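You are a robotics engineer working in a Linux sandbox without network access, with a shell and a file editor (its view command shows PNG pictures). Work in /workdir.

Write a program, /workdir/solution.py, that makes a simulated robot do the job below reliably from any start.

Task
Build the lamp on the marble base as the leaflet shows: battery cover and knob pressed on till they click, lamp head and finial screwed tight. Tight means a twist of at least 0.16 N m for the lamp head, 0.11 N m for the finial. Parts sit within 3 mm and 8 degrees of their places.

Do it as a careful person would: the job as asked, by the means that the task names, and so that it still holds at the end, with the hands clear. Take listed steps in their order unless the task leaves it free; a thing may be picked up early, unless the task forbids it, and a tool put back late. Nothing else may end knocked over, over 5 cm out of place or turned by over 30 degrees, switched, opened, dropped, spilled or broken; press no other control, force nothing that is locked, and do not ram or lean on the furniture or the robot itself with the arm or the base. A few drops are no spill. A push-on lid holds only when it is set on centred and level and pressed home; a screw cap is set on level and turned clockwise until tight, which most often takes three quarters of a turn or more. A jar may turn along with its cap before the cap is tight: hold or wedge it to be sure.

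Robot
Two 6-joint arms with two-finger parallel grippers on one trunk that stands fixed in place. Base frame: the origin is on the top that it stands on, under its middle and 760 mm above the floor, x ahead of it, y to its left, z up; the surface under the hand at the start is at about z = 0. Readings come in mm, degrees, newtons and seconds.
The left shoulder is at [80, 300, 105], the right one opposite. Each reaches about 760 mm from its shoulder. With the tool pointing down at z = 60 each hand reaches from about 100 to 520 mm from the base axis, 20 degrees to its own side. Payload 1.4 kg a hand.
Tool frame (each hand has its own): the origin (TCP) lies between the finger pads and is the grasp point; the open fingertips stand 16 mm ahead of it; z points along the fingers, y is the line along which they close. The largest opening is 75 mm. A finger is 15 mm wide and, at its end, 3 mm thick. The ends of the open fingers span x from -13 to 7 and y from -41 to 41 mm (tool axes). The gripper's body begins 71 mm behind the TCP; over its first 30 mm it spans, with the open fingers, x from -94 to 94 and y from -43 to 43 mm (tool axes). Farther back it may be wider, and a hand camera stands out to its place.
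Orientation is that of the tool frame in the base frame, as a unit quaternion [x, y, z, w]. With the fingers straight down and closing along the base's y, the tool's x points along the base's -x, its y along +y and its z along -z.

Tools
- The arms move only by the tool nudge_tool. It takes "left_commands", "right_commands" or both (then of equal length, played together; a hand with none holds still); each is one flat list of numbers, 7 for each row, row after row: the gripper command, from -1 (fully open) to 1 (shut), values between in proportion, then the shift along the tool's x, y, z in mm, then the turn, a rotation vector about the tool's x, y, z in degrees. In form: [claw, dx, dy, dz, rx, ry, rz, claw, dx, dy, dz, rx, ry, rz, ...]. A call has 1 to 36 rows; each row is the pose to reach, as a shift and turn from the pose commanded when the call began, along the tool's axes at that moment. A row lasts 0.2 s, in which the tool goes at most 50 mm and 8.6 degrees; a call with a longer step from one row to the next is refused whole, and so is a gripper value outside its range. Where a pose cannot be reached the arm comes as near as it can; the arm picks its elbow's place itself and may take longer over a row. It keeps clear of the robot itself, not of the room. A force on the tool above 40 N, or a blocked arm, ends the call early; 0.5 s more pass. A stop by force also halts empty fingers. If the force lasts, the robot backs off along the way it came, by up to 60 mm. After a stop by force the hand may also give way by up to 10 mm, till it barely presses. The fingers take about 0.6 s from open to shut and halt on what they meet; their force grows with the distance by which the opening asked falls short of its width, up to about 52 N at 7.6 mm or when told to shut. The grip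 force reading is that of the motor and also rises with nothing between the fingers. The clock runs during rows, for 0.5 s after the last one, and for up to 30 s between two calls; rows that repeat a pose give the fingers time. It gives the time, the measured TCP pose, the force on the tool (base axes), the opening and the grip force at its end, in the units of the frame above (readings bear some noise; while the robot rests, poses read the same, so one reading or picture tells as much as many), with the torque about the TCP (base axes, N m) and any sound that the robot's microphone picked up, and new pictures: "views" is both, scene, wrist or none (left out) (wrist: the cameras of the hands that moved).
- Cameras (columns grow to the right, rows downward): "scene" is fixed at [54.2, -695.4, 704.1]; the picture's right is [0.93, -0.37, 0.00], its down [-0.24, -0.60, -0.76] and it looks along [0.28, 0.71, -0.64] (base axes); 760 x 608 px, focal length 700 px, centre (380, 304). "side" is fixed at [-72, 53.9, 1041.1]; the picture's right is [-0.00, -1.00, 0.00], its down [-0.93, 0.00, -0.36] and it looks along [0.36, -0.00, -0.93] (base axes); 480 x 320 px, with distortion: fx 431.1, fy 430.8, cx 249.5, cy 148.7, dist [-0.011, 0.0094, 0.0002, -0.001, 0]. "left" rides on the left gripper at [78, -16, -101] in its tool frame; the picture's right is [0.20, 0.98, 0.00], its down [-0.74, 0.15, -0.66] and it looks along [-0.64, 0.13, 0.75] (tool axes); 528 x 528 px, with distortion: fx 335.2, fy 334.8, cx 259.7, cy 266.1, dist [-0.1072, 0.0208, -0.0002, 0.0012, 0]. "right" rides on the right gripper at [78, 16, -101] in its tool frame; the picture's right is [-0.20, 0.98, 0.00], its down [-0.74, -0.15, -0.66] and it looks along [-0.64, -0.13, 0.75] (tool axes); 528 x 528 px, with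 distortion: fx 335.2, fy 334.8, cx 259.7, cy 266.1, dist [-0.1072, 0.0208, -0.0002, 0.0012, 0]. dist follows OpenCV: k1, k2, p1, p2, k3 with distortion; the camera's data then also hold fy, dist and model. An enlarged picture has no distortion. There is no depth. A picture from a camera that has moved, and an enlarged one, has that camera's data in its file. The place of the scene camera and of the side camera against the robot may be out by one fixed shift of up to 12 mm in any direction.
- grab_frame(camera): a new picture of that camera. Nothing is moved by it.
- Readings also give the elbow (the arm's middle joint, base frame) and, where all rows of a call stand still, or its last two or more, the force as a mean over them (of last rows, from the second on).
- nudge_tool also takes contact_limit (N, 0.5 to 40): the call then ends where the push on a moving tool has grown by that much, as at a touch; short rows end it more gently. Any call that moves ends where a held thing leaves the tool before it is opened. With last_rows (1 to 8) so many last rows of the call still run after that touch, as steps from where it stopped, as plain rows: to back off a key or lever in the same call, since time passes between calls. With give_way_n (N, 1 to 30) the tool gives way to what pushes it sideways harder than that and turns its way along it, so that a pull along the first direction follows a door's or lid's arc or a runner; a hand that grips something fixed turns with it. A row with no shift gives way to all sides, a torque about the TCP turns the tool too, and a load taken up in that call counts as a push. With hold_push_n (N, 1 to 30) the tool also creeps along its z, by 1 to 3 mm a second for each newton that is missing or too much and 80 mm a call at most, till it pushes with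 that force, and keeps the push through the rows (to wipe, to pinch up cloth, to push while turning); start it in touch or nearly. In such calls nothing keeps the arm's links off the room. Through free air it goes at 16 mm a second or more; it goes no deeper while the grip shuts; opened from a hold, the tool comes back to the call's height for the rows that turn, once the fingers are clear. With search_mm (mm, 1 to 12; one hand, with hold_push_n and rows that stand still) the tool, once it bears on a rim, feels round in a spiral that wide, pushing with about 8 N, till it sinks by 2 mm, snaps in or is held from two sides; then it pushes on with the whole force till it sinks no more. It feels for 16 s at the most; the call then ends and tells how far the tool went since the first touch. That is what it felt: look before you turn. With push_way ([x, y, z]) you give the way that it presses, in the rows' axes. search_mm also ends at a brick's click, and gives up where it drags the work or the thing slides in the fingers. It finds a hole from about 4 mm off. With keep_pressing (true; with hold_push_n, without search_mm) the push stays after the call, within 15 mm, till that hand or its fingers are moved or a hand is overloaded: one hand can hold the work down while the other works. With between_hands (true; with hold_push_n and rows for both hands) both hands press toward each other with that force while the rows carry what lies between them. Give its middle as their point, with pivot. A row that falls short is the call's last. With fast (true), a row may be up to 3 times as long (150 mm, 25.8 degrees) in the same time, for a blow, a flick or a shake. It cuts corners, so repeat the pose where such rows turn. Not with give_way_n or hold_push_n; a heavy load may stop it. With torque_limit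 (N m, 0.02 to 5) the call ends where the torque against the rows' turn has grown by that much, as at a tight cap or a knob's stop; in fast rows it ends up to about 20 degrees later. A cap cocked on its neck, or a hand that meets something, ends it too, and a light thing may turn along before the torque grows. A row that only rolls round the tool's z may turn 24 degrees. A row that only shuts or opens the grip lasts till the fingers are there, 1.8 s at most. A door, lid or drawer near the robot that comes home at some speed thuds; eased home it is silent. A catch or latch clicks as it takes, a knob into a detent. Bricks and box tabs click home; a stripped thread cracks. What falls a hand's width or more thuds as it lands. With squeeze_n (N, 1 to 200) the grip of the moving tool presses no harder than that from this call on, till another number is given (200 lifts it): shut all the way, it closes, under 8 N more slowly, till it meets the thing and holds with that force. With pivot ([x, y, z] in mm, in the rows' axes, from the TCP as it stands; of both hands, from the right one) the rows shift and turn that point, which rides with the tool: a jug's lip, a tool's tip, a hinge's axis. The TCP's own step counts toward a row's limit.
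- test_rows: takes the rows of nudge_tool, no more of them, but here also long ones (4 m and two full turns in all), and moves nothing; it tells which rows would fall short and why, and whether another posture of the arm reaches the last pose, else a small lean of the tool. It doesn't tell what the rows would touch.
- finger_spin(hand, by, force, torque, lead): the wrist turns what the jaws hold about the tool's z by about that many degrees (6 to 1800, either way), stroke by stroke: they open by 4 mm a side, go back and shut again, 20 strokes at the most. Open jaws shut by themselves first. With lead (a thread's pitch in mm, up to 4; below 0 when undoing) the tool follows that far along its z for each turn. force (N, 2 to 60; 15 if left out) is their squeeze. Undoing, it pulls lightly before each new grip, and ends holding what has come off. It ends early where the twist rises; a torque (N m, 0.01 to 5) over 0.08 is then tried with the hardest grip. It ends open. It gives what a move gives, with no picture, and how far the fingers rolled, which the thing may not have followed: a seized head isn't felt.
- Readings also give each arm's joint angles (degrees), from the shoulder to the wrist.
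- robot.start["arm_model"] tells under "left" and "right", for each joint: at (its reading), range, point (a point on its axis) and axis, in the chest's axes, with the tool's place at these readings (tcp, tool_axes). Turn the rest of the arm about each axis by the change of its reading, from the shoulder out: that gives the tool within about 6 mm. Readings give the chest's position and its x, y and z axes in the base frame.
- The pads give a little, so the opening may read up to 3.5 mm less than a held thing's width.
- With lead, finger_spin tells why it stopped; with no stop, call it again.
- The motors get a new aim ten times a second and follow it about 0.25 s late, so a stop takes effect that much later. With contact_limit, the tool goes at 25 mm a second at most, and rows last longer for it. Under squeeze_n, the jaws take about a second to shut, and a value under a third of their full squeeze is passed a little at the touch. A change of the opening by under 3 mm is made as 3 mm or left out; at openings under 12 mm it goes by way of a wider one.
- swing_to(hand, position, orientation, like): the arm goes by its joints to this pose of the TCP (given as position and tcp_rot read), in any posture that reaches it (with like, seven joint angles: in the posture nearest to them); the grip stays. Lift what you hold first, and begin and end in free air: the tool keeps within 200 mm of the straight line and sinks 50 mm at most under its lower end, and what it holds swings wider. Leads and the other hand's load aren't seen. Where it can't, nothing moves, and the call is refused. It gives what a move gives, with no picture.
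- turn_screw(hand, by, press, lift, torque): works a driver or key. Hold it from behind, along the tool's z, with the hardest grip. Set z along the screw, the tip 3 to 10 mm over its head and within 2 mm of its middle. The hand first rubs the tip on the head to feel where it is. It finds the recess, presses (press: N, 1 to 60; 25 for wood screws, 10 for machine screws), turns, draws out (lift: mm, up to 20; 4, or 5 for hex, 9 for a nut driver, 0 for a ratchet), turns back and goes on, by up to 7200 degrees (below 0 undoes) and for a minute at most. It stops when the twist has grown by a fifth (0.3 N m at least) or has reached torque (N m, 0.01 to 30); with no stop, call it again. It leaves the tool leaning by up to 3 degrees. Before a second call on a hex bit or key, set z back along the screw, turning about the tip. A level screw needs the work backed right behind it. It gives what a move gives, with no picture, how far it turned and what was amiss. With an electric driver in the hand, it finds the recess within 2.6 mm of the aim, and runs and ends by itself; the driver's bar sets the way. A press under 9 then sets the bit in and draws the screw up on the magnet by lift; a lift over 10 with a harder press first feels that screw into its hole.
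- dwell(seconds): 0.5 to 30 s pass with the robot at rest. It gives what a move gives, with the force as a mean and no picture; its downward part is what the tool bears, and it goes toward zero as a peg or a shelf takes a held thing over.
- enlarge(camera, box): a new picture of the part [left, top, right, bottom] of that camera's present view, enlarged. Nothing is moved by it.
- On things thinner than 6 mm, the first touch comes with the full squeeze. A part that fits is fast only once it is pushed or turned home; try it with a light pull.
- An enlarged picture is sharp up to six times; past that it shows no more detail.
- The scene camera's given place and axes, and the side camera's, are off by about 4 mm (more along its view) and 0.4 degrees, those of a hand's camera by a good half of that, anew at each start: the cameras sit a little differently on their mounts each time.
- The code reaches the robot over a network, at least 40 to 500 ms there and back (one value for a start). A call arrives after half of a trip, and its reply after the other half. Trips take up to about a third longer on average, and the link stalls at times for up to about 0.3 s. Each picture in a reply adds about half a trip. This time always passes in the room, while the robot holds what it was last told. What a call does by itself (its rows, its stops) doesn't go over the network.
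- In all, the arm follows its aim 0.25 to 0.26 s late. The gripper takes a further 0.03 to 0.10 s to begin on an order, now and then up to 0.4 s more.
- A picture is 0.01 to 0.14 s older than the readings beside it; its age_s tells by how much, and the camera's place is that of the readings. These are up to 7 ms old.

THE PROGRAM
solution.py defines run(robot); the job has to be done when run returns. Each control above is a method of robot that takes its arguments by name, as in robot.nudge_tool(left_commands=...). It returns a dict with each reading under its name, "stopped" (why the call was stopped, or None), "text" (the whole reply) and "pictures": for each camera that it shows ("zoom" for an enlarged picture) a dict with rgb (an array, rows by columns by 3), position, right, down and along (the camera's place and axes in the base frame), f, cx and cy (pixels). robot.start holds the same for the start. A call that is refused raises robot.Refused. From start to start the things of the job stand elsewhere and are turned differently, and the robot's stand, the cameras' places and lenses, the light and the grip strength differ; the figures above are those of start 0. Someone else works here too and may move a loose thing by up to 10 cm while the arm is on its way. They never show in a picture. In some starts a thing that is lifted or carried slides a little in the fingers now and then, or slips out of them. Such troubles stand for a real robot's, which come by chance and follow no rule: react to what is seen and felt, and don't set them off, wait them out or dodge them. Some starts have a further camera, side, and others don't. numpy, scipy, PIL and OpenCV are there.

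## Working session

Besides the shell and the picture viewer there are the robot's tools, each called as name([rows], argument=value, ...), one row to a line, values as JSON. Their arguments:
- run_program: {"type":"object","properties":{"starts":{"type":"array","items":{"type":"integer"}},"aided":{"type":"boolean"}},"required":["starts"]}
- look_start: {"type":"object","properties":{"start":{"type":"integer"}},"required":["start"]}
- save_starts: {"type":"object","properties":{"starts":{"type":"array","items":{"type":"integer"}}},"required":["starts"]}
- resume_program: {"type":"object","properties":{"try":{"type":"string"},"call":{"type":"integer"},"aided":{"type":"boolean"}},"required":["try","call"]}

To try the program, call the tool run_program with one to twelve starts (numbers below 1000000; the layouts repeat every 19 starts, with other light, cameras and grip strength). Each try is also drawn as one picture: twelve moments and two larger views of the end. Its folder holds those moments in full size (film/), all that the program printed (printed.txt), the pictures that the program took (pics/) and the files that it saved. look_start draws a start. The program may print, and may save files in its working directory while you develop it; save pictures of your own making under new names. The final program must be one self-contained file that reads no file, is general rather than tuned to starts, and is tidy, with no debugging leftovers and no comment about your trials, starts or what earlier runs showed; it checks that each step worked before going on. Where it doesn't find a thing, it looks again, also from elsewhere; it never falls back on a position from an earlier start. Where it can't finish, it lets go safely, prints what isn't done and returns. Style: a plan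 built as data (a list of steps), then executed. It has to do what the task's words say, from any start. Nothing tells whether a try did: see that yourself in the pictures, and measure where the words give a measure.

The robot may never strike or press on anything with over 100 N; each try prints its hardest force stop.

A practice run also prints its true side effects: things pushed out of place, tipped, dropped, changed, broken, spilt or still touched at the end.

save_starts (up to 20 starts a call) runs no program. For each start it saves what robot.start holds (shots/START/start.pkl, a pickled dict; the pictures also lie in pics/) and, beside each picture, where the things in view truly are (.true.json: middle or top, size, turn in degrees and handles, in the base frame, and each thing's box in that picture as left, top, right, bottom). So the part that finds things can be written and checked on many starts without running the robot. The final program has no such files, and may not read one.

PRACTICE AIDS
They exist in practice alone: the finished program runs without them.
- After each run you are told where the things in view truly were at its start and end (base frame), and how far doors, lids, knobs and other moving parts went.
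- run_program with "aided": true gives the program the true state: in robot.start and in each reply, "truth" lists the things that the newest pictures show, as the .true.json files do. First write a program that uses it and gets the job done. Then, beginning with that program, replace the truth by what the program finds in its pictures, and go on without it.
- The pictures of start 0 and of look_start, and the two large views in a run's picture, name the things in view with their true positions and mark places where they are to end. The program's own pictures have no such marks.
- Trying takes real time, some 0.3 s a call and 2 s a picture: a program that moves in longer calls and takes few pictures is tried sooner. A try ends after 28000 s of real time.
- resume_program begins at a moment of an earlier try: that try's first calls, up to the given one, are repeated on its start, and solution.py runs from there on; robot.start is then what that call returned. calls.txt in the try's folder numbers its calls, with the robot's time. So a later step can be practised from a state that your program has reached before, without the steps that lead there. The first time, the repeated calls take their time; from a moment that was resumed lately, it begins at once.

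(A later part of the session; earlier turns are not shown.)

```bash
cd /workdir/dev && cat src/00_head.py src/10_solids.py src/20_chain.py src/25_hand.py src/30_view.py
```

```text
"""Builds the column lamp of the leaflet on its marble base.

Lengths are in mm and angles in degrees. A pose is a 4 x 4 matrix in the base frame.
"""
import copy
import functools
import itertools
from dataclasses import dataclass

import cv2
import numpy as np
from scipy.spatial import ConvexHull
from scipy.spatial.transform import Rotation

import pickle, time  # DEV
np.set_printoptions(precision=2, suppress=True, linewidth=220)  # DEV
LOG, KEPT = [], []  # DEV
def log(*a): LOG or LOG.append(open('log.txt', 'w')); print(*a, file=LOG[0], flush=True)  # DEV
def keep(arm, picture, rig): KEPT.append(1); open('views.pkl', 'ab').write(pickle.dumps(dict(side=arm.side, picture={**picture, 'rgb': cv2.imencode('.png', picture['rgb'])[1]}, states={s: (a.q, a.slack, a.opening) for s, a in rig.arms.items()}, truth=arm.reply.get('truth'), errors=getattr(rig, 'errors', None), things={n: f for n, (_, f) in getattr(rig, 'things', {}).items()}, held={s: a.load and a.load[1] for s, a in rig.arms.items()}))); log('  picture', len(KEPT) - 1, arm.side)  # DEV
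UP = np.array([0.0, 0.0, 1.0])


class Trouble(Exception):
    """Something did not work; the step that it belongs to may be tried again."""


# ---------------------------------------------------------------- geometry

def turn(vector):
    """The rotation matrix of a rotation vector."""
    return cv2.Rodrigues(np.radians(np.asarray(vector, float)))[0]


def turn_of(matrix):
    """The rotation vector of a rotation matrix or a pose."""
    return Rotation.from_matrix(matrix[:3, :3]).as_rotvec(degrees=True)


def pose(place=(0, 0, 0), axes=np.eye(3)):
    result = np.eye(4)
    result[:3, :3], result[:3, 3] = axes, place
    return result


def standing(place, yaw=0.0):
    return pose(place, turn([0, 0, yaw]))


def inverse(frame):
    return pose(-frame[:3, :3].T @ frame[:3, 3], frame[:3, :3].T)


def apply(frame, points):
    return np.asarray(points, float) @ frame[:3, :3].T + frame[:3, 3]


def shifted(frame, shift):
    return pose(frame[:3, 3] + shift, frame[:3, :3])


def turned(frame, vector, pivot):
    rotation = turn(vector)
    return pose(pivot + rotation @ (frame[:3, 3] - pivot), rotation @ frame[:3, :3])


def between(first, second, share):
    rotation = turn(share * turn_of(second @ inverse(first)))
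    return pose(first[:3, 3] + share * (second - first)[:3, 3], rotation @ first[:3, :3])


def hand_axes(heading, tilt):
    """Tool axes with a level closing line and the fingers tilted from straight down toward the heading."""
    return turn([0, 0, heading]) @ turn([0, -tilt, 0]) @ np.diag([-1.0, 1.0, -1.0])


def way(heading):
    return np.array([np.cos(np.radians(heading)), np.sin(np.radians(heading)), 0.0])


def heading_of(vector):
    return float(np.degrees(np.arctan2(vector[1], vector[0])))


def lean_of(frame):
    """How far the frame's z leans from the vertical."""
    return float(np.degrees(np.arccos(np.clip(frame[2, 2], -1, 1))))


def wrap(angle, period=360.0):
    return (angle + period / 2) % period - period / 2


def unit(vectors):
    return vectors / np.maximum(np.linalg.norm(vectors, axis=-1, keepdims=True), 1e-9)
def show(view, items):  # DEV
    im = view.rgb[..., ::-1].copy()  # DEV
    for (solid, frame), colour in zip(items, [(0, 255, 0), (0, 0, 255), (255, 0, 0)]):  # DEV
        points = apply(frame, solid.outline(apply(inverse(frame), view.eye))[0])  # DEV
        for u in view.project(points[view.sees(points, items, own=solid)]): cv2.circle(im, tuple((u * 16).astype(int)), 12, colour, -1, cv2.LINE_AA, 4)  # DEV
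    cv2.imwrite(f'v{view.number:03d}.jpg', im)  # DEV


# ---------------------------------------------------------------- solid models

def circle(radius, z, sides=48, centre=(0, 0)):
    angles = 2 * np.pi * np.arange(sides) / sides
    return np.c_[centre[0] + radius * np.cos(angles), centre[1] + radius * np.sin(angles), np.full(sides, z)]


def lathe(profile, sides=48, centre=(0, 0)):
    """The corners of a body turned from (radius, z) pairs."""
    return np.vstack([circle(radius, z, sides, centre) for radius, z in profile])


def oblong(length, width, z, centre=(0, 0)):
    corners = [(1, 1), (-1, 1), (-1, -1), (1, -1)]
    return np.array([[centre[0] + a * length / 2, centre[1] + b * width / 2, z] for a, b in corners])


def box(length, width, bottom, top, centre=(0, 0)):
    return np.vstack([oblong(length, width, bottom, centre), oblong(length, width, top, centre)])


class Solid:
    """Convex pieces, with sample points on their edges and on the rims of their holes."""

    def __init__(self, pieces, rims=(), spacing=1.5):
        self.corners = np.vstack(pieces)
        self.radius = np.linalg.norm(self.corners[:, :2], axis=1).max()
        self.height = self.corners[:, 2].max()
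        self.size = np.linalg.norm(self.corners, axis=1).mean()
        self.faces, edges = [], []
        for corners in pieces:
            hull = ConvexHull(corners)
            self.faces.append(np.unique(hull.equations.round(5), axis=0))
            for face, neighbours in enumerate(hull.neighbors):
                for opposite, other in enumerate(neighbours):
                    normals = hull.equations[[face, other], :3]
                    if other > face and normals[0] @ normals[1] < 0.9999:
                        start, end = corners[np.delete(hull.simplices[face], opposite)]
                        forward = np.cross(*normals) @ (end - start) > 0
                        edges.append((start, end, *(normals if forward else normals[::-1])))
        for rim, normal in rims:
            for start, end, facing in zip(rim, np.roll(rim, 1, axis=0), np.broadcast_to(normal, rim.shape)):
                edges.append((start, end, facing, np.zeros(3)))
        samples = []
        for start, end, left, right in edges:
            count = max(1, round(np.linalg.norm(end - start) / spacing))
            samples += [(start + (end - start) * (k + 0.5) / count, (end - start) / count, left, right)
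                        for k in range(count)]
        self.points, self.runs, self.left, self.right = np.array(samples).transpose(1, 0, 2)
        self.sharp = (self.left * self.right).sum(1) < 0.93
        probes = np.vstack([self.corners, self.points])
        self.probes = probes[np.unique(np.rint(probes / 4), axis=0, return_index=True)[1]]
        self.middle = (self.corners.min(0) + self.corners.max(0)) / 2
        self.bound = np.linalg.norm(self.corners - self.middle, axis=1).max()

    def outline(self, eye):
        """The samples that an eye in the solid's own frame sees as edges, and the way that they run."""
        rays = eye - self.points
        left, right = (rays * self.left).sum(1) > 0, (rays * self.right).sum(1) > 0
        shown = np.flatnonzero((left != right) | (left & self.sharp))
        shown = shown[~self.hides(self.points[shown], eye, -0.2)]
        upper = np.where(left & right, self.left[:, 2] >= self.right[:, 2], left)[shown]
        return self.points[shown], self.runs[shown] * np.where(upper, 1, -1)[:, None]

    def hides(self, points, eye, margin):
        """Whether the solid, grown by the margin, lies between each point and the eye."""
        hidden = np.zeros(len(points), bool)
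        for faces in self.faces:
            start = points @ faces[:, :3].T + faces[:, 3] - margin
            rate = (eye - points) @ faces[:, :3].T + 1e-9
            crossing = -start / rate
            enters = np.where(rate < 0, crossing, 0).max(1)
            leaves = np.where(rate > 0, crossing, 1).min(1)
            hidden |= np.maximum(enters, 0) < np.minimum(leaves, 1)
        return hidden

    def distance(self, points):
        """A lower bound of each point's distance from the solid."""
        return np.min([(points @ faces[:, :3].T + faces[:, 3]).max(1) for faces in self.faces], axis=0)


def clearance(bodies, obstacles, enough=30.0):
    """The least gap, up to enough, between two lists of placed solids."""
    least = enough
    for (solid, frame), (other, place) in itertools.product(bodies, obstacles):
        if np.linalg.norm(apply(frame, solid.middle) - apply(place, other.middle)) < solid.bound + other.bound + least:
            relative = inverse(place) @ frame
            for first, second, change in ((solid, other, relative), (other, solid, inverse(relative))):
                probes = apply(change, first.probes)
                probes = probes[np.linalg.norm(probes - second.middle, axis=1) < second.bound + max(least, 0)]
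                if len(probes):
                    least = min(least, second.distance(probes).min())
    return least


# ---------------------------------------------------------------- kinematics

JOINTS = [0, 1, 3, 4, 5, 6]
USUAL_BACKLASH = np.array([0.18, 0.0, 0.0, 0.0, 0.13, 0.08])
USUAL_SAG = np.array([0.0, 0.0, 0.3, 0.15, 0.25, 0.0])
HAND_MASS_CENTRE = np.array([-50.0, 0.0, -115.0])
LEVER = 150.0


class Chain:
    """An arm's kinematics, with the errors between its readings and its true pose."""

    def __init__(self, model, chest):
        self.at = np.array(model["at"], float)[JOINTS]
        self.limits = np.array(model["range"], float)[JOINTS]
        self.points = apply(chest, np.array(model["point"])[JOINTS])
        self.axes = unit(np.array(model["axis"], float)[JOINTS]) @ chest[:3, :3].T
        self.tool = chest @ pose(model["tcp"], Rotation.from_matrix(np.array(model["tool_axes"]).T).as_matrix())
        self.offsets = np.zeros(6)
        self.sag, self.backlash = USUAL_SAG, USUAL_BACKLASH
        self.stand = self.mount = np.eye(4)

    def frames(self, q):
        """The tool's pose, and a point and the axis of every joint."""
        rotation, shift, points, axes = np.eye(3), np.zeros(3), [], []
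        for point, axis, angle in zip(self.points, self.axes, q - self.at):
            points.append(rotation @ point + shift)
            axes.append(rotation @ axis)
            rotation = rotation @ turn(axis * angle)
            shift = points[-1] - rotation @ point
        return pose(shift, rotation) @ self.tool, np.array(points), np.array(axes)

    def read_pose(self, q):
        return self.frames(q)[0]

    def jacobian(self, q, point=None):
        """The shift of a point on the tool and the tool's turn for one degree of each joint."""
        tool, points, axes = self.frames(q)
        point = tool[:3, 3] if point is None else point
        return np.vstack([np.radians(np.cross(axes, point - points)).T, axes.T])

    def error(self, q):
        """The true joint angles less the read ones: fixed offsets, and the sag under the hand's weight."""
        tool, points, axes = self.frames(q)
        levers = np.cross(apply(tool, HAND_MASS_CENTRE) - points, -UP)
        return self.offsets + self.sag * (levers * axes).sum(1) / 100

    def true_pose(self, q, slack=0.0):
        """The tool's true pose; the slack, from -1 to 1, is where each joint stands in its backlash."""
        return self.stand @ self.read_pose(q + self.error(q) - slack * self.backlash)

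    def solve(self, target, guess=None):
        """The readings at which the tool truly has the target pose, or None."""
        q = self.match(inverse(self.stand) @ target, self.guess(target) if guess is None else guess + self.offsets)
        if q is None:
            return None
        q = q - self.error(q - self.offsets)
        return q if self.room(q) > 0 else None

    def match(self, target, guess):
        q = np.array(guess, float)
        weights = np.r_[1, 1, 1, np.full(3, np.radians(LEVER))]
        for _ in range(25):
            tool = self.read_pose(q)
            miss = weights * np.r_[(target - tool)[:3, 3], turn_of(target @ inverse(tool))]
            if np.linalg.norm(miss) < 0.02:
                return q
            slope = weights[:, None] * self.jacobian(q)
            step = np.linalg.solve(slope.T @ slope + 1e-3 * np.eye(6), slope.T @ miss)
            q += step * min(1, 35 / np.abs(step).max())
        return None

    def room(self, q):
        """How far the joints are from their ends, less what leading them against friction takes."""
        return np.minimum(q - self.limits[:, 0], self.limits[:, 1] - q).min() - 2.5

    def guess(self, target):
        """A plain posture that faces the target."""
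        bearing = heading_of(apply(target, [-45, 0, -165]) - self.points[0])
        roll = wrap(heading_of(target[:3, 1]) - 90 - bearing)
        return np.array([bearing * np.sign(self.axes[0, 2]), 20, 90, 45, 90, roll * np.sign(self.axes[5] @ -self.tool[:3, 2])])


# ---------------------------------------------------------------- the hand's shape

PAD = np.array([0.0, 0.0, 9.0])
TIP_CORNERS = np.array([[6.5, 0, 16], [-5, 0, 16]])
FINGER_OUTLINE = [(6.5, 16, 3), (-5, 16, 3), (-52, -32, 19), (-60, -58, 27), (6.5, -58, 27)]
FINGER_HEEL = [(-50, -32, 19), (-94, -46, 24), (-94, -71, 27), (6.5, -71, 27), (6.5, -50, 25)]
FINGERS = {
    sign: Solid([np.array([[x, sign * y, z] for x, z, thick in outline for y in (0, thick)])
                 for outline in (FINGER_OUTLINE, FINGER_HEEL)], spacing=5)
    for sign in (1, -1)}
PALM = Solid([box(101, 82, -88, -64, (-43.5, 0)), lathe([(29, -195), (29, -88)], 12, (-45, 0)),
              box(60, 60, -205, -133, (-113, 0))], spacing=10)
CAMERA = Solid([apply(pose([78, 0, -101], turn([0, -40, 0])), box(34, 70, -30, 0)), box(90, 40, -135, -105, (28, 0))],
               spacing=10)


@dataclass
class ArmState:
    """What an arm read at one moment."""
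    chain: Chain
    q: np.ndarray
    slack: np.ndarray
    opening: float

    def tool(self):
        return self.chain.true_pose(self.q, self.slack)

    def bodies(self):
        return hand_bodies(self.tool(), self.opening)


def hand_bodies(tool, opening):
    return [(PALM, tool)] + [(FINGERS[sign], tool @ pose([0, sign * opening / 2, 0])) for sign in FINGERS]


# ---------------------------------------------------------------- pictures

TONES = np.array([[0.2, 0.7, 0.4], [0.2, 0.0, -0.8], [0.2, -0.7, 0.4]], np.float32)


class View:
    """A hand camera's picture without distortion, with the state of the arms when it was taken."""

    def __init__(self, picture, state, states):
        self.state, self.states = state, states
        self.focal = np.array([picture["f"], picture.get("fy", picture["f"])], float)
        self.centre = np.array([picture["cx"], picture["cy"]]) - 0.5
        self.rgb = np.ascontiguousarray(picture["rgb"])
        if picture.get("dist") is not None:
            lens = np.array([[self.focal[0], 0, self.centre[0]], [0, self.focal[1], self.centre[1]], [0, 0, 1]])
            maps = cv2.initUndistortRectifyMap(lens, np.array(picture["dist"]), None, lens,
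                                               self.rgb.shape[1::-1], cv2.CV_32FC1)
            self.rgb = cv2.remap(self.rgb, *maps, cv2.INTER_CUBIC, borderMode=cv2.BORDER_REPLICATE)
        axes = Rotation.from_matrix(np.c_[picture["right"], picture["down"], picture["along"]]).as_matrix()
        self.on_tool = inverse(state.chain.read_pose(state.q)) @ pose(picture["position"], axes)
        self.blur = self.gradients = None
        self.number = len(KEPT) - 1  # DEV
        self.place()

    def place(self):
        """Sets the camera's pose from the arm's present calibration."""
        self.pose = self.state.tool() @ self.state.chain.mount @ self.on_tool

    @property
    def eye(self):
        return self.pose[:3, 3]

    def project(self, points):
        local = (points - self.eye) @ self.pose[:3, :3]
        return self.centre + self.focal * local[..., :2] / np.maximum(local[..., 2:], 1.0)

    def rays(self, pixels):
        plane = (pixels - self.centre) / self.focal
        return unit(np.concatenate([plane, np.ones_like(plane[..., :1])], axis=-1)) @ self.pose[:3, :3].T

    def inside(self, pixels, border=3):
        return ((pixels > border) & (pixels < np.array(self.rgb.shape[1::-1]) - 1 - border)).all(-1)

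    def sees(self, points, others=(), margin=1.0, own=None):
        """Whether each point is in the picture and not behind a hand or one of the placed solids."""
        seen = self.inside(self.project(points)) & ((points - self.eye) @ self.pose[:3, 2] > 20)
        for solid, frame in [body for state in self.states for body in state.bodies()] + list(others):
            if solid is not own:
                back = inverse(frame)
                seen[seen] = ~solid.hides(apply(back, points[seen]), apply(back, self.eye), margin)
        return seen

    def slopes(self, blur):
        """The gradients of the three tones at that blur, scaled so that a step reads its height."""
        blur = 0.8 * 1.4 ** max(0, round(np.log(blur / 0.8) / np.log(1.4)))
        if blur != self.blur:
            smooth = cv2.GaussianBlur(np.log(self.rgb.astype(np.float32) + 25) @ TONES, (0, 0), blur)
            scale = 1.25 * np.hypot(blur, 0.8)
            self.gradients = [cv2.Sobel(smooth, -1, *order, ksize=1, scale=scale) for order in ((1, 0), (0, 1))]
            self.blur = blur
        return self.gradients


def sample(image, pixels):
    """The image's values at a table of pixel positions."""
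    return cv2.remap(image, pixels.astype(np.float32), None, cv2.INTER_LINEAR, borderMode=cv2.BORDER_REPLICATE)
```

```bash
cd /workdir/dev && cat src/35_fit.py src/40_calib.py src/45_arm.py
```

```text
# ---------------------------------------------------------------- fitting

FAINT_EDGE, CLEAR_EDGE, RUN = 0.012, 0.04, 6.0


def refine(misses, spreads, scales, values=None, worth=1.0):
    """The values that make the misses small. Their spreads hold them near zero; misses over a scale count less."""
    spreads = np.asarray(spreads, float)
    values = np.zeros(len(spreads)) if values is None else values
    for scale in scales:
        now = misses(values)
        slope = np.array([misses(values + step) - now for step in np.diag(spreads) * 1e-4]).T * 1e4
        weights = worth / (scale ** 2 + now ** 2)
        firmness = slope.T @ (weights[:, None] * slope) + np.eye(len(spreads))
        values = values - spreads * np.linalg.solve(firmness, slope.T @ (weights * now) + values / spreads)
    misses(values)
    return values


class Outline:
    """The edges that a placed solid should show in a view, and what the picture has beside them."""

    def __init__(self, view, solid, frame, others=(), chosen=None):
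        points, runs = solid.outline(apply(inverse(frame), view.eye))
        kept = view.sees(apply(frame, points), others, own=solid)
        if chosen is not None:
            kept &= chosen(points)
        self.view, self.frame, self.points = view, frame, points[kept]
        self.pixels = view.project(apply(frame, self.points))
        runs = view.project(apply(frame, self.points + runs[kept])) - self.pixels
        self.normals = unit(runs)[:, ::-1] * [1, -1]
        self.pixel_size = np.linalg.norm(apply(frame, self.points) - view.eye, axis=1) / view.focal[0]
        self.lengths = np.linalg.norm(runs, axis=1) * self.pixel_size
        self.steps = self.heights = self.clarity = self.found = self.strength = None

    def __len__(self):
        return len(self.points)

    def scan(self, reach, blur):
        """Measures how clear an edge there is at each distance, up to so many mm, beside the expected ones."""
        size = np.median(self.pixel_size)
        blur = max(blur / size, 0.8)
        count = int(np.ceil(max(reach / size, 2.0) / (0.6 * blur)))
        self.steps = np.arange(-count, count + 1) * 0.6 * blur
        trails = self.pixels[:, None] + self.steps[:, None] * self.normals[:, None]
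        across, down = (sample(image, trails) for image in self.view.slopes(blur))
        through = across * self.normals[:, None, :1] + down * self.normals[:, None, 1:]
        apart = (self.pixels[:, None] - self.pixels) * size
        sideways = (apart * self.normals).sum(2)
        near = np.exp(-(apart ** 2).sum(2) / RUN ** 2 - sideways ** 2 + 10 * (self.normals @ self.normals.T - 1))
        near = near * self.lengths + 1e-9
        near /= near.sum(1, keepdims=True)
        self.heights = np.linalg.norm(np.tensordot(near, through, 1), axis=2)
        clutter = near @ (across ** 2 + down ** 2).sum(2)
        self.clarity = self.heights ** 3 / (clutter + FAINT_EDGE ** 2) / (self.heights + CLEAR_EDGE)
        return self

    def seek(self, reach):
        """Takes the best edge near each expected one."""
        self.scan(reach, reach / 5)
        before, here, after = self.heights[:, :-2], self.heights[:, 1:-1], self.heights[:, 2:]
        clarity = self.clarity[:, 1:-1] * (here >= before) * (here > after)
        best = np.arange(len(self)), (clarity * np.exp(-(self.steps[1:-1] / self.steps[-1]) ** 2)).argmax(1)
        part = (before - after)[best] / np.minimum(2 * (before - 2 * here + after)[best], -1e-9)
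        self.found = self.steps[1:-1][best[1]] + np.clip(part, -0.5, 0.5) * (self.steps[1] - self.steps[0])
        self.strength = clarity[best] * self.lengths
        return self

    def offsets(self, frame):
        return ((self.view.project(apply(frame, self.points)) - self.pixels) * self.normals).sum(1)

    def misses(self, frame):
        """How far, in mm, the solid's edges lie from those found."""
        return (self.offsets(frame) - self.found) * self.pixel_size

    def votes(self, changes):
        """The length of clear edge that agrees with each of these changes of the pose."""
        slope = np.array([self.offsets(moved(self.frame, step)) for step in np.eye(6)])
        places = np.rint((changes @ slope - self.steps[0]) / (self.steps[1] - self.steps[0])).astype(int)
        clarity = np.pad(self.clarity, ((0, 0), (1, 1)))
        return clarity[np.arange(len(self)), np.clip(places + 1, 0, len(self.steps) + 1)] @ self.lengths


def outlines(views, solid, frame, others=(), chosen=None):
    found = [Outline(view, solid, frame, others, chosen) for view in views]
    return [outline for outline in found if len(outline) > 5]


def moved(frame, values):
    """The pose, shifted by the first three values and turned by the last three about its own origin."""
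    return pose(frame[:3, 3] + values[:3], turn(values[3:]) @ frame[:3, :3])


def search(views, solid, frame, spans, grain, others=(), axes=np.eye(3)):
    """The pose within the spans along the axes, on a grid as fine as the grain, that the pictures agree with best."""
    levers = np.r_[1, 1, 1, np.full(3, np.radians(solid.size))]
    counts = np.ceil(np.array(spans) * levers / grain).astype(int)
    grid = np.array(list(itertools.product(*[range(-n, n + 1) for n in counts])))
    changes = (grid * grain / levers) @ np.kron(np.eye(2), axes.T)
    reach = np.linalg.norm(counts) * grain
    votes = sum(edges.scan(reach, grain).votes(changes) for edges in outlines(views, solid, frame, others))
    return moved(frame, changes[np.argmax(votes * (1 - 0.1 * (grid ** 2).sum(1) / (counts @ counts)))])


def fit(views, solid, guess, spreads, reaches, others=(), start=None, axes=np.eye(3)):
    """The pose that fits the edges in the pictures best, as far from the guess as the spreads along the axes allow."""
    start = guess if start is None else start
    spreads, along = np.maximum(spreads, 1e-3), np.kron(np.eye(2), axes)
    values = np.r_[(start - guess)[:3, 3], turn_of(start @ inverse(guess))] @ along
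    for reach in reaches:
        found = [each.seek(reach) for each in outlines(views, solid, moved(guess, along @ values), others)]
        if not found:
            raise Trouble("a thing is not in the picture")
        values = refine(lambda values: np.concatenate([each.misses(moved(guess, along @ values)) for each in found]),
                        spreads, [reach, reach / 3, reach / 5], values, 0.1 * np.concatenate([each.strength for each in found]))
    return moved(guess, along @ values)


def anchor(view, solid, frame, others=(), span=4.0):
    """Shifts a view's camera sideways till a solid whose place is known appears where it should."""
    axes = view.pose[:3, :3]
    start = search([view], solid, frame, [span, span, 0, 0, 0, 0], 0.5, others, axes)
    seen = fit([view], solid, frame, [3, 3, 0.7, 0, 0, 0], [1.0, 0.6], others, start, axes)
    view.pose = shifted(view.pose, (frame - seen)[:3, 3])
    log('    anchor', (seen - frame)[:3, 3] @ axes, 'support', round(support([view], solid, frame, 0.4, others), 2))  # DEV


def support(views, solid, frame, grain, others=()):
    """The share of the solid's outline that the pictures show as clear edges."""
    shown = outlines(views, solid, frame, others)
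    agreeing = sum(edges.scan(grain, grain).votes(np.zeros((1, 6)))[0] for edges in shown)
    return agreeing / (sum(edges.lengths.sum() for edges in shown) + 10)


# ---------------------------------------------------------------- calibration

ERROR_SPREADS = np.r_[np.full(6, 1.8), np.full(3, 2.5), np.full(3, 0.25), np.full(3, 4.0), 0.3, 0.3, 0.1,
                      np.full(3, 0.12), np.full(3, 0.04)]


def set_errors(chains, views, values):
    """Gives each chain its joint offsets, camera mount, stand, sag and backlash."""
    for chain, own in zip(chains, values.reshape(len(chains), -1)):
        foot = pose(chain.points[0])
        chain.offsets = own[:6]
        chain.mount = moved(np.eye(4), own[6:12])
        chain.stand = moved(foot, own[12:18]) @ inverse(foot)
        chain.sag = USUAL_SAG + np.r_[0, 0, own[18:21], 0]
        chain.backlash = USUAL_BACKLASH + np.r_[own[21], 0, 0, 0, own[22:24]]
    for view in views:
        view.place()


def track_features(views):
    """Rows of (view, track, column, row) for the features that several views share."""
    finder, matcher, found = cv2.SIFT_create(contrastThreshold=0.02), cv2.BFMatcher(), []
    for view in views:
        keys, marks = finder.detectAndCompute(cv2.cvtColor(view.rgb, cv2.COLOR_RGB2GRAY), None)
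        pixels = np.array([key.pt for key in keys]).reshape(-1, 2) - 0.25
        free = view.sees(view.eye + 500 * view.rays(pixels), margin=5)
        found.append((pixels[free], marks[free]))
    leader = {}

    def lead(feature):
        while leader.setdefault(feature, feature) != feature:
            feature = leader[feature]
        return feature

    for a, b in itertools.combinations(range(len(views)), 2):
        if min(len(found[a][0]), len(found[b][0])) < 15:
            continue
        pairs = np.array([(best.queryIdx, best.trainIdx) for best, second in
                          matcher.knnMatch(found[a][1], found[b][1], k=2) if best.distance < 0.72 * second.distance])
        if len(pairs) < 15:
            continue
        planes = [(found[k][0][pairs[:, side]] - views[k].centre) / views[k].focal for side, k in enumerate((a, b))]
        agree = cv2.findEssentialMat(*planes, np.eye(3), cv2.RANSAC, 0.999, 0.002)[1]
        if agree is not None and agree.sum() >= 12:
            for first, second in pairs[agree[:, 0] > 0]:
                leader[lead((a, first))] = lead((b, second))
    groups = {}
    for feature in list(leader):
        groups.setdefault(lead(feature), []).append(feature)
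    tracks = [group for group in groups.values() if len(group) >= 3 and len({v for v, _ in group}) == len(group)]
    return np.array([(v, number, *found[v][0][k]) for number, group in enumerate(tracks) for v, k in group])


def ray_misses(views, rows):
    """By how many pixels each feature's ray misses the point where the rays of its track meet, and that point."""
    view, track = rows[:, 0].astype(int), np.unique(rows[:, 1], return_inverse=True)[1]
    eyes, rays = np.array([v.eye for v in views])[view], np.zeros((len(rows), 3))
    for number, v in enumerate(views):
        rays[view == number] = v.rays(rows[view == number, 2:])
    across = np.eye(3) - rays[:, :, None] * rays[:, None, :]
    matrix, vector = np.tile(1e-6 * np.eye(3), (track.max() + 1, 1, 1)), np.zeros((track.max() + 1, 3, 1))
    np.add.at(matrix, track, across)
    np.add.at(vector, track, across @ eyes[:, :, None])
    points = np.linalg.solve(matrix, vector)[track, :, 0]
    return (unit(points - eyes) - rays) * views[0].focal[0], points


# ---------------------------------------------------------------- moving an arm

WIDEST = 75.0
STIFFNESS = np.radians([80.0, 80.0, 80.0, 10.0, 10.0, 10.0])
USUAL_LAG = np.array([0.5, 0.55, 1.0, 1.15, 0.75, 0.8])
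USUAL_BREAKAWAY = np.array([0.5, 0.6, 1.0, 1.15, 0.75, 0.75])
PULSE_YIELD = 0.55
JOINT_LEVERS = np.array([8.0, 8.0, 7.0, 6.0, 6.0, 5.0])
EACH = np.arange(6)


class Arm:
    """One arm, led by its joints: each is commanded ahead of its goal by what its friction holds back."""

    def __init__(self, robot, side):
        self.robot, self.side = robot, side
        self.chain = Chain(robot.start["arm_model"][side], pose(robot.start["chest position"]))
        self.q = self.chain.at.copy()
        self.slack = np.zeros(6)
        self.opening = self.asked_opening = WIDEST
        self.command = self.chain.read_pose(self.q)
        self.lag = np.array([USUAL_LAG, USUAL_LAG])
        self.breakaway = np.array([USUAL_BREAKAWAY, USUAL_BREAKAWAY])
        self.rest = np.array([10.0, -35.0, 100.0, 65.0, 90.0, 0.0])
        self.load, self.weight = None, 0.0
        self.reply = robot.start
        self.sounds = ""

    def state(self):
        return ArmState(self.chain, self.q, self.slack, self.opening)

    def tool(self):
        return self.chain.true_pose(self.q, self.slack)

    def bodies(self, tool=None, opening=None):
        """The hand with its camera and its load, where it is or at another pose."""
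        tool = self.tool() if tool is None else tool
        carried = [(self.load[0], tool @ self.load[1])] if self.load else []
        return hand_bodies(tool, self.opening if opening is None else opening) + [(CAMERA, tool)] + carried

    def take(self, reply):
        q = np.array(reply[f"{self.side}_joint angles"], float)[JOINTS]
        slope, rounding = self.chain.jacobian(q)[:3], reply[f"{self.side}_position"] - self.chain.read_pose(q)[:3, 3]
        q += np.linalg.solve(slope.T @ slope + 8 * np.eye(6), slope.T @ rounding)
        self.slack = np.clip(self.slack + (q - self.q) / np.maximum(self.chain.backlash, 0.01), -1, 1)
        self.q, self.opening, self.reply = q, reply[f"{self.side}_opening"], reply
        self.sounds += "".join(str(value) for key, value in reply.items() if "sound" in key)

    def rows(self, commands):
        """The rows of a call for these joint commands, and the pose that they end in."""
        rows, last, back = [], self.command, inverse(self.command)
        for q in commands:
            target = self.chain.read_pose(q + self.pushing(q, self.weight * UP))
            step = inverse(last) @ target
            count = int(max(np.linalg.norm(step[:3, 3]) / 49, np.linalg.norm(turn_of(step)) / 8.4)) + 1
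            for k in range(count):
                row = back @ between(last, target, (k + 1) / count)
                rows.append([1 - 2 * self.asked_opening / WIDEST, *row[:3, 3], *turn_of(row)])
            last = target
        return np.ravel(rows).tolist(), last

    def send(self, commands, **options):
        """Plays the joint commands; an early stop is trouble."""
        for first in range(0, len(commands), 30):
            rows, last = self.rows(commands[first:first + 30])
            self.take(self.robot.nudge_tool(**{f"{self.side}_commands": rows}, **options))
            self.command = last
            log('   send', self.side, len(rows) // 7, self.reply['time_s'], self.tool()[:3, 3], 'lag', commands[-1] - self.q, 'F', self.reply[self.side + '_wrist_force'], self.opening, self.reply['stopped'] or '', [(k, v) for k, v in self.reply.items() if 'reach' in k or 'sound' in k] or '', [l for l in self.reply['text'].splitlines() if any(w in l.lower() for w in ('click', 'thud', 'sound', 'crack'))] or '')  # DEV
            if self.reply["stopped"]:
                self.command = self.chain.read_pose(self.q)
                raise Trouble(f"the {self.side} arm was stopped: {self.reply['stopped']}")

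    def swing(self, q):
        """Goes to a posture by an absolute order, after which the commanded pose is known exactly."""
        self.command = self.chain.read_pose(q)
        self.take(self.robot.swing_to(
            hand=self.side, position=self.command[:3, 3].tolist(), like=np.insert(q, 2, 0).tolist(),
            orientation=Rotation.from_matrix(self.command[:3, :3]).as_quat().tolist()))

    def course(self, postures, pace):
        """Joint angles row by row along the postures, at most about pace mm apart, eased at both ends."""
        postures = np.array([self.q, *postures])
        along = np.r_[0, np.cumsum(np.linalg.norm(np.diff(postures, axis=0) * JOINT_LEVERS, axis=1) + 1e-6)]
        count = int(along[-1] / pace) + 3
        speeds = np.minimum(np.minimum(np.arange(count) + 0.7, np.arange(count)[::-1] + 0.4), 2.5)
        marks = np.cumsum(speeds) / speeds.sum() * along[-1]
        return np.array([np.interp(marks, along, column) for column in postures.T]).T

    def leads(self, course):
        """For each row of a course, the way that each joint is moving: -1, 0 or 1."""
        ways, heading, anchor = np.zeros_like(course), np.zeros(6), self.q.copy()
        for joint in EACH:
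            begun = 0
            for row, angle in enumerate(course[:, joint]):
                if (angle - anchor[joint]) * heading[joint] >= 0 and heading[joint]:
                    anchor[joint], begun = angle, row + 1
                elif abs(angle - anchor[joint]) > 0.3:
                    heading[joint], anchor[joint] = np.sign(angle - anchor[joint]), angle
                    ways[begun:row, joint], begun = heading[joint], row + 1
                ways[row, joint] = heading[joint]
        return ways

    def follow(self, postures, pace=40.0, extra=0.0, **options):
        """Moves through the postures, and learns from where the joints come to rest."""
        course, before = self.course(postures, pace), self.q
        ways = self.leads(course)
        commands = course + ways * self.lag[(ways > 0).astype(int), EACH] + extra
        self.send([*commands, commands[-1]], **options)
        if not np.any(extra):
            sure = ways[-1] * (course[-1] - course[max(-6, -len(course))]) > 0.6
            short = np.clip(ways[-1] * (course[-1] - self.q), -0.3, 0.3)
            self.lag[(ways[-1] > 0).astype(int), EACH] += 0.5 * short * sure * (np.abs(self.q - before) > 1)
        log('     follow short', ways[-1] * (course[-1] - self.q), 'ways', ways[-1])  # DEV

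    def line(self, target, start=None, q=None):
        """The postures along a straight line of the tool, or None."""
        start, q = (self.tool(), self.q) if start is None else (start, q)
        step = inverse(start) @ target
        count = int(max(np.linalg.norm(step[:3, 3]) / 15, np.linalg.norm(turn_of(step)) / 5)) + 1
        postures = []
        for k in range(count):
            q = self.chain.solve(between(start, target, (k + 1) / count), q)
            if q is None:
                return None
            postures.append(q)
        return postures

    def glide(self, target, pace=25.0, **options):
        """Moves the tool along a straight line."""
        postures = self.line(target)
        if postures is None:
            raise Trouble(f"the {self.side} arm does not reach {target[:3, 3].round()}")
        self.follow(postures, pace, **options)

    def settle(self, target, point=None, within=(0.4, 0.4, 1.0, 1.0, 1.0, 1.5), tries=10):
        """Taps the joints, in steps finer than their friction allows otherwise, till the tool has the pose.

        The tolerances are those of a point in the tool frame, along and about the base's axes."""
        point = np.zeros(3) if point is None else point
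        for _ in range(tries):
            tool = self.tool()
            miss = np.r_[apply(target, point) - apply(tool, point), turn_of(target @ inverse(tool))] / within
            log('     settle miss', miss * within)  # DEV
            if np.abs(miss).max() < 1:
                return True
            self.tap(fewest_steps(self.chain.jacobian(self.q, apply(tool, point)) / np.c_[list(within)], miss))
        return False

    def tap(self, wanted):
        """Moves each joint by about so much, with a short pulse past its friction."""
        ways, before = np.sign(wanted), self.q
        index = (ways > 0).astype(int), EACH
        wanted = np.abs(wanted) + np.abs(ways) * self.chain.backlash * (1 - ways * self.slack)
        small = wanted < 0.6
        pulse = ways * np.where(small, self.breakaway[index] + wanted / PULSE_YIELD, self.lag[index] + wanted + 0.15)
        rest = ways * np.where(small, wanted, self.lag[index] + wanted)
        self.send([before + pulse, before + pulse, before + rest, before + rest])
        gone = ways * (self.q - before)
        learnt = np.where(gone < 0.03, 0.1 + 0.5 * wanted, np.clip(0.6 * (wanted - gone) / PULSE_YIELD, -0.3, 0.3))
        self.breakaway[index] += learnt * small * np.abs(ways)
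        log('     tap', wanted * ways, 'gone', self.q - before)  # DEV

    def set_opening(self, opening, **options):
        """Works the fingers and leaves the arm as it is."""
        self.asked_opening = float(np.clip(opening, 0, WIDEST))
        self.send([self.q] * 3, **options)

    def pushing(self, q, force, point=PAD):
        """The joint commands, beyond a posture, with which a point in the tool frame pushes with this force."""
        return self.chain.jacobian(q, apply(self.chain.read_pose(q), point))[:3].T @ force / np.radians(1000) / STIFFNESS


def fewest_steps(slope, miss):
    """Joint steps that take most of the miss away, with as few and as sure-footed joints as will do."""
    scatter = 0.07 * np.linalg.norm(slope, axis=0)
    best, steps = np.inf, np.zeros(6)
    for count in range(1, 7):
        for joints in map(list, itertools.combinations(EACH, count)):
            part = slope[:, joints]
            step = np.linalg.solve(part.T @ part + np.diag((scatter[joints] * 3) ** 2), part.T @ miss)
            left = ((miss - part @ step) ** 2).sum() + (scatter[joints] ** 2 * (1 + 9 * step ** 2) + 0.02).sum()
            if left < best:
                best, steps = left, np.zeros(6)
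                steps[joints] = step
    return steps
```

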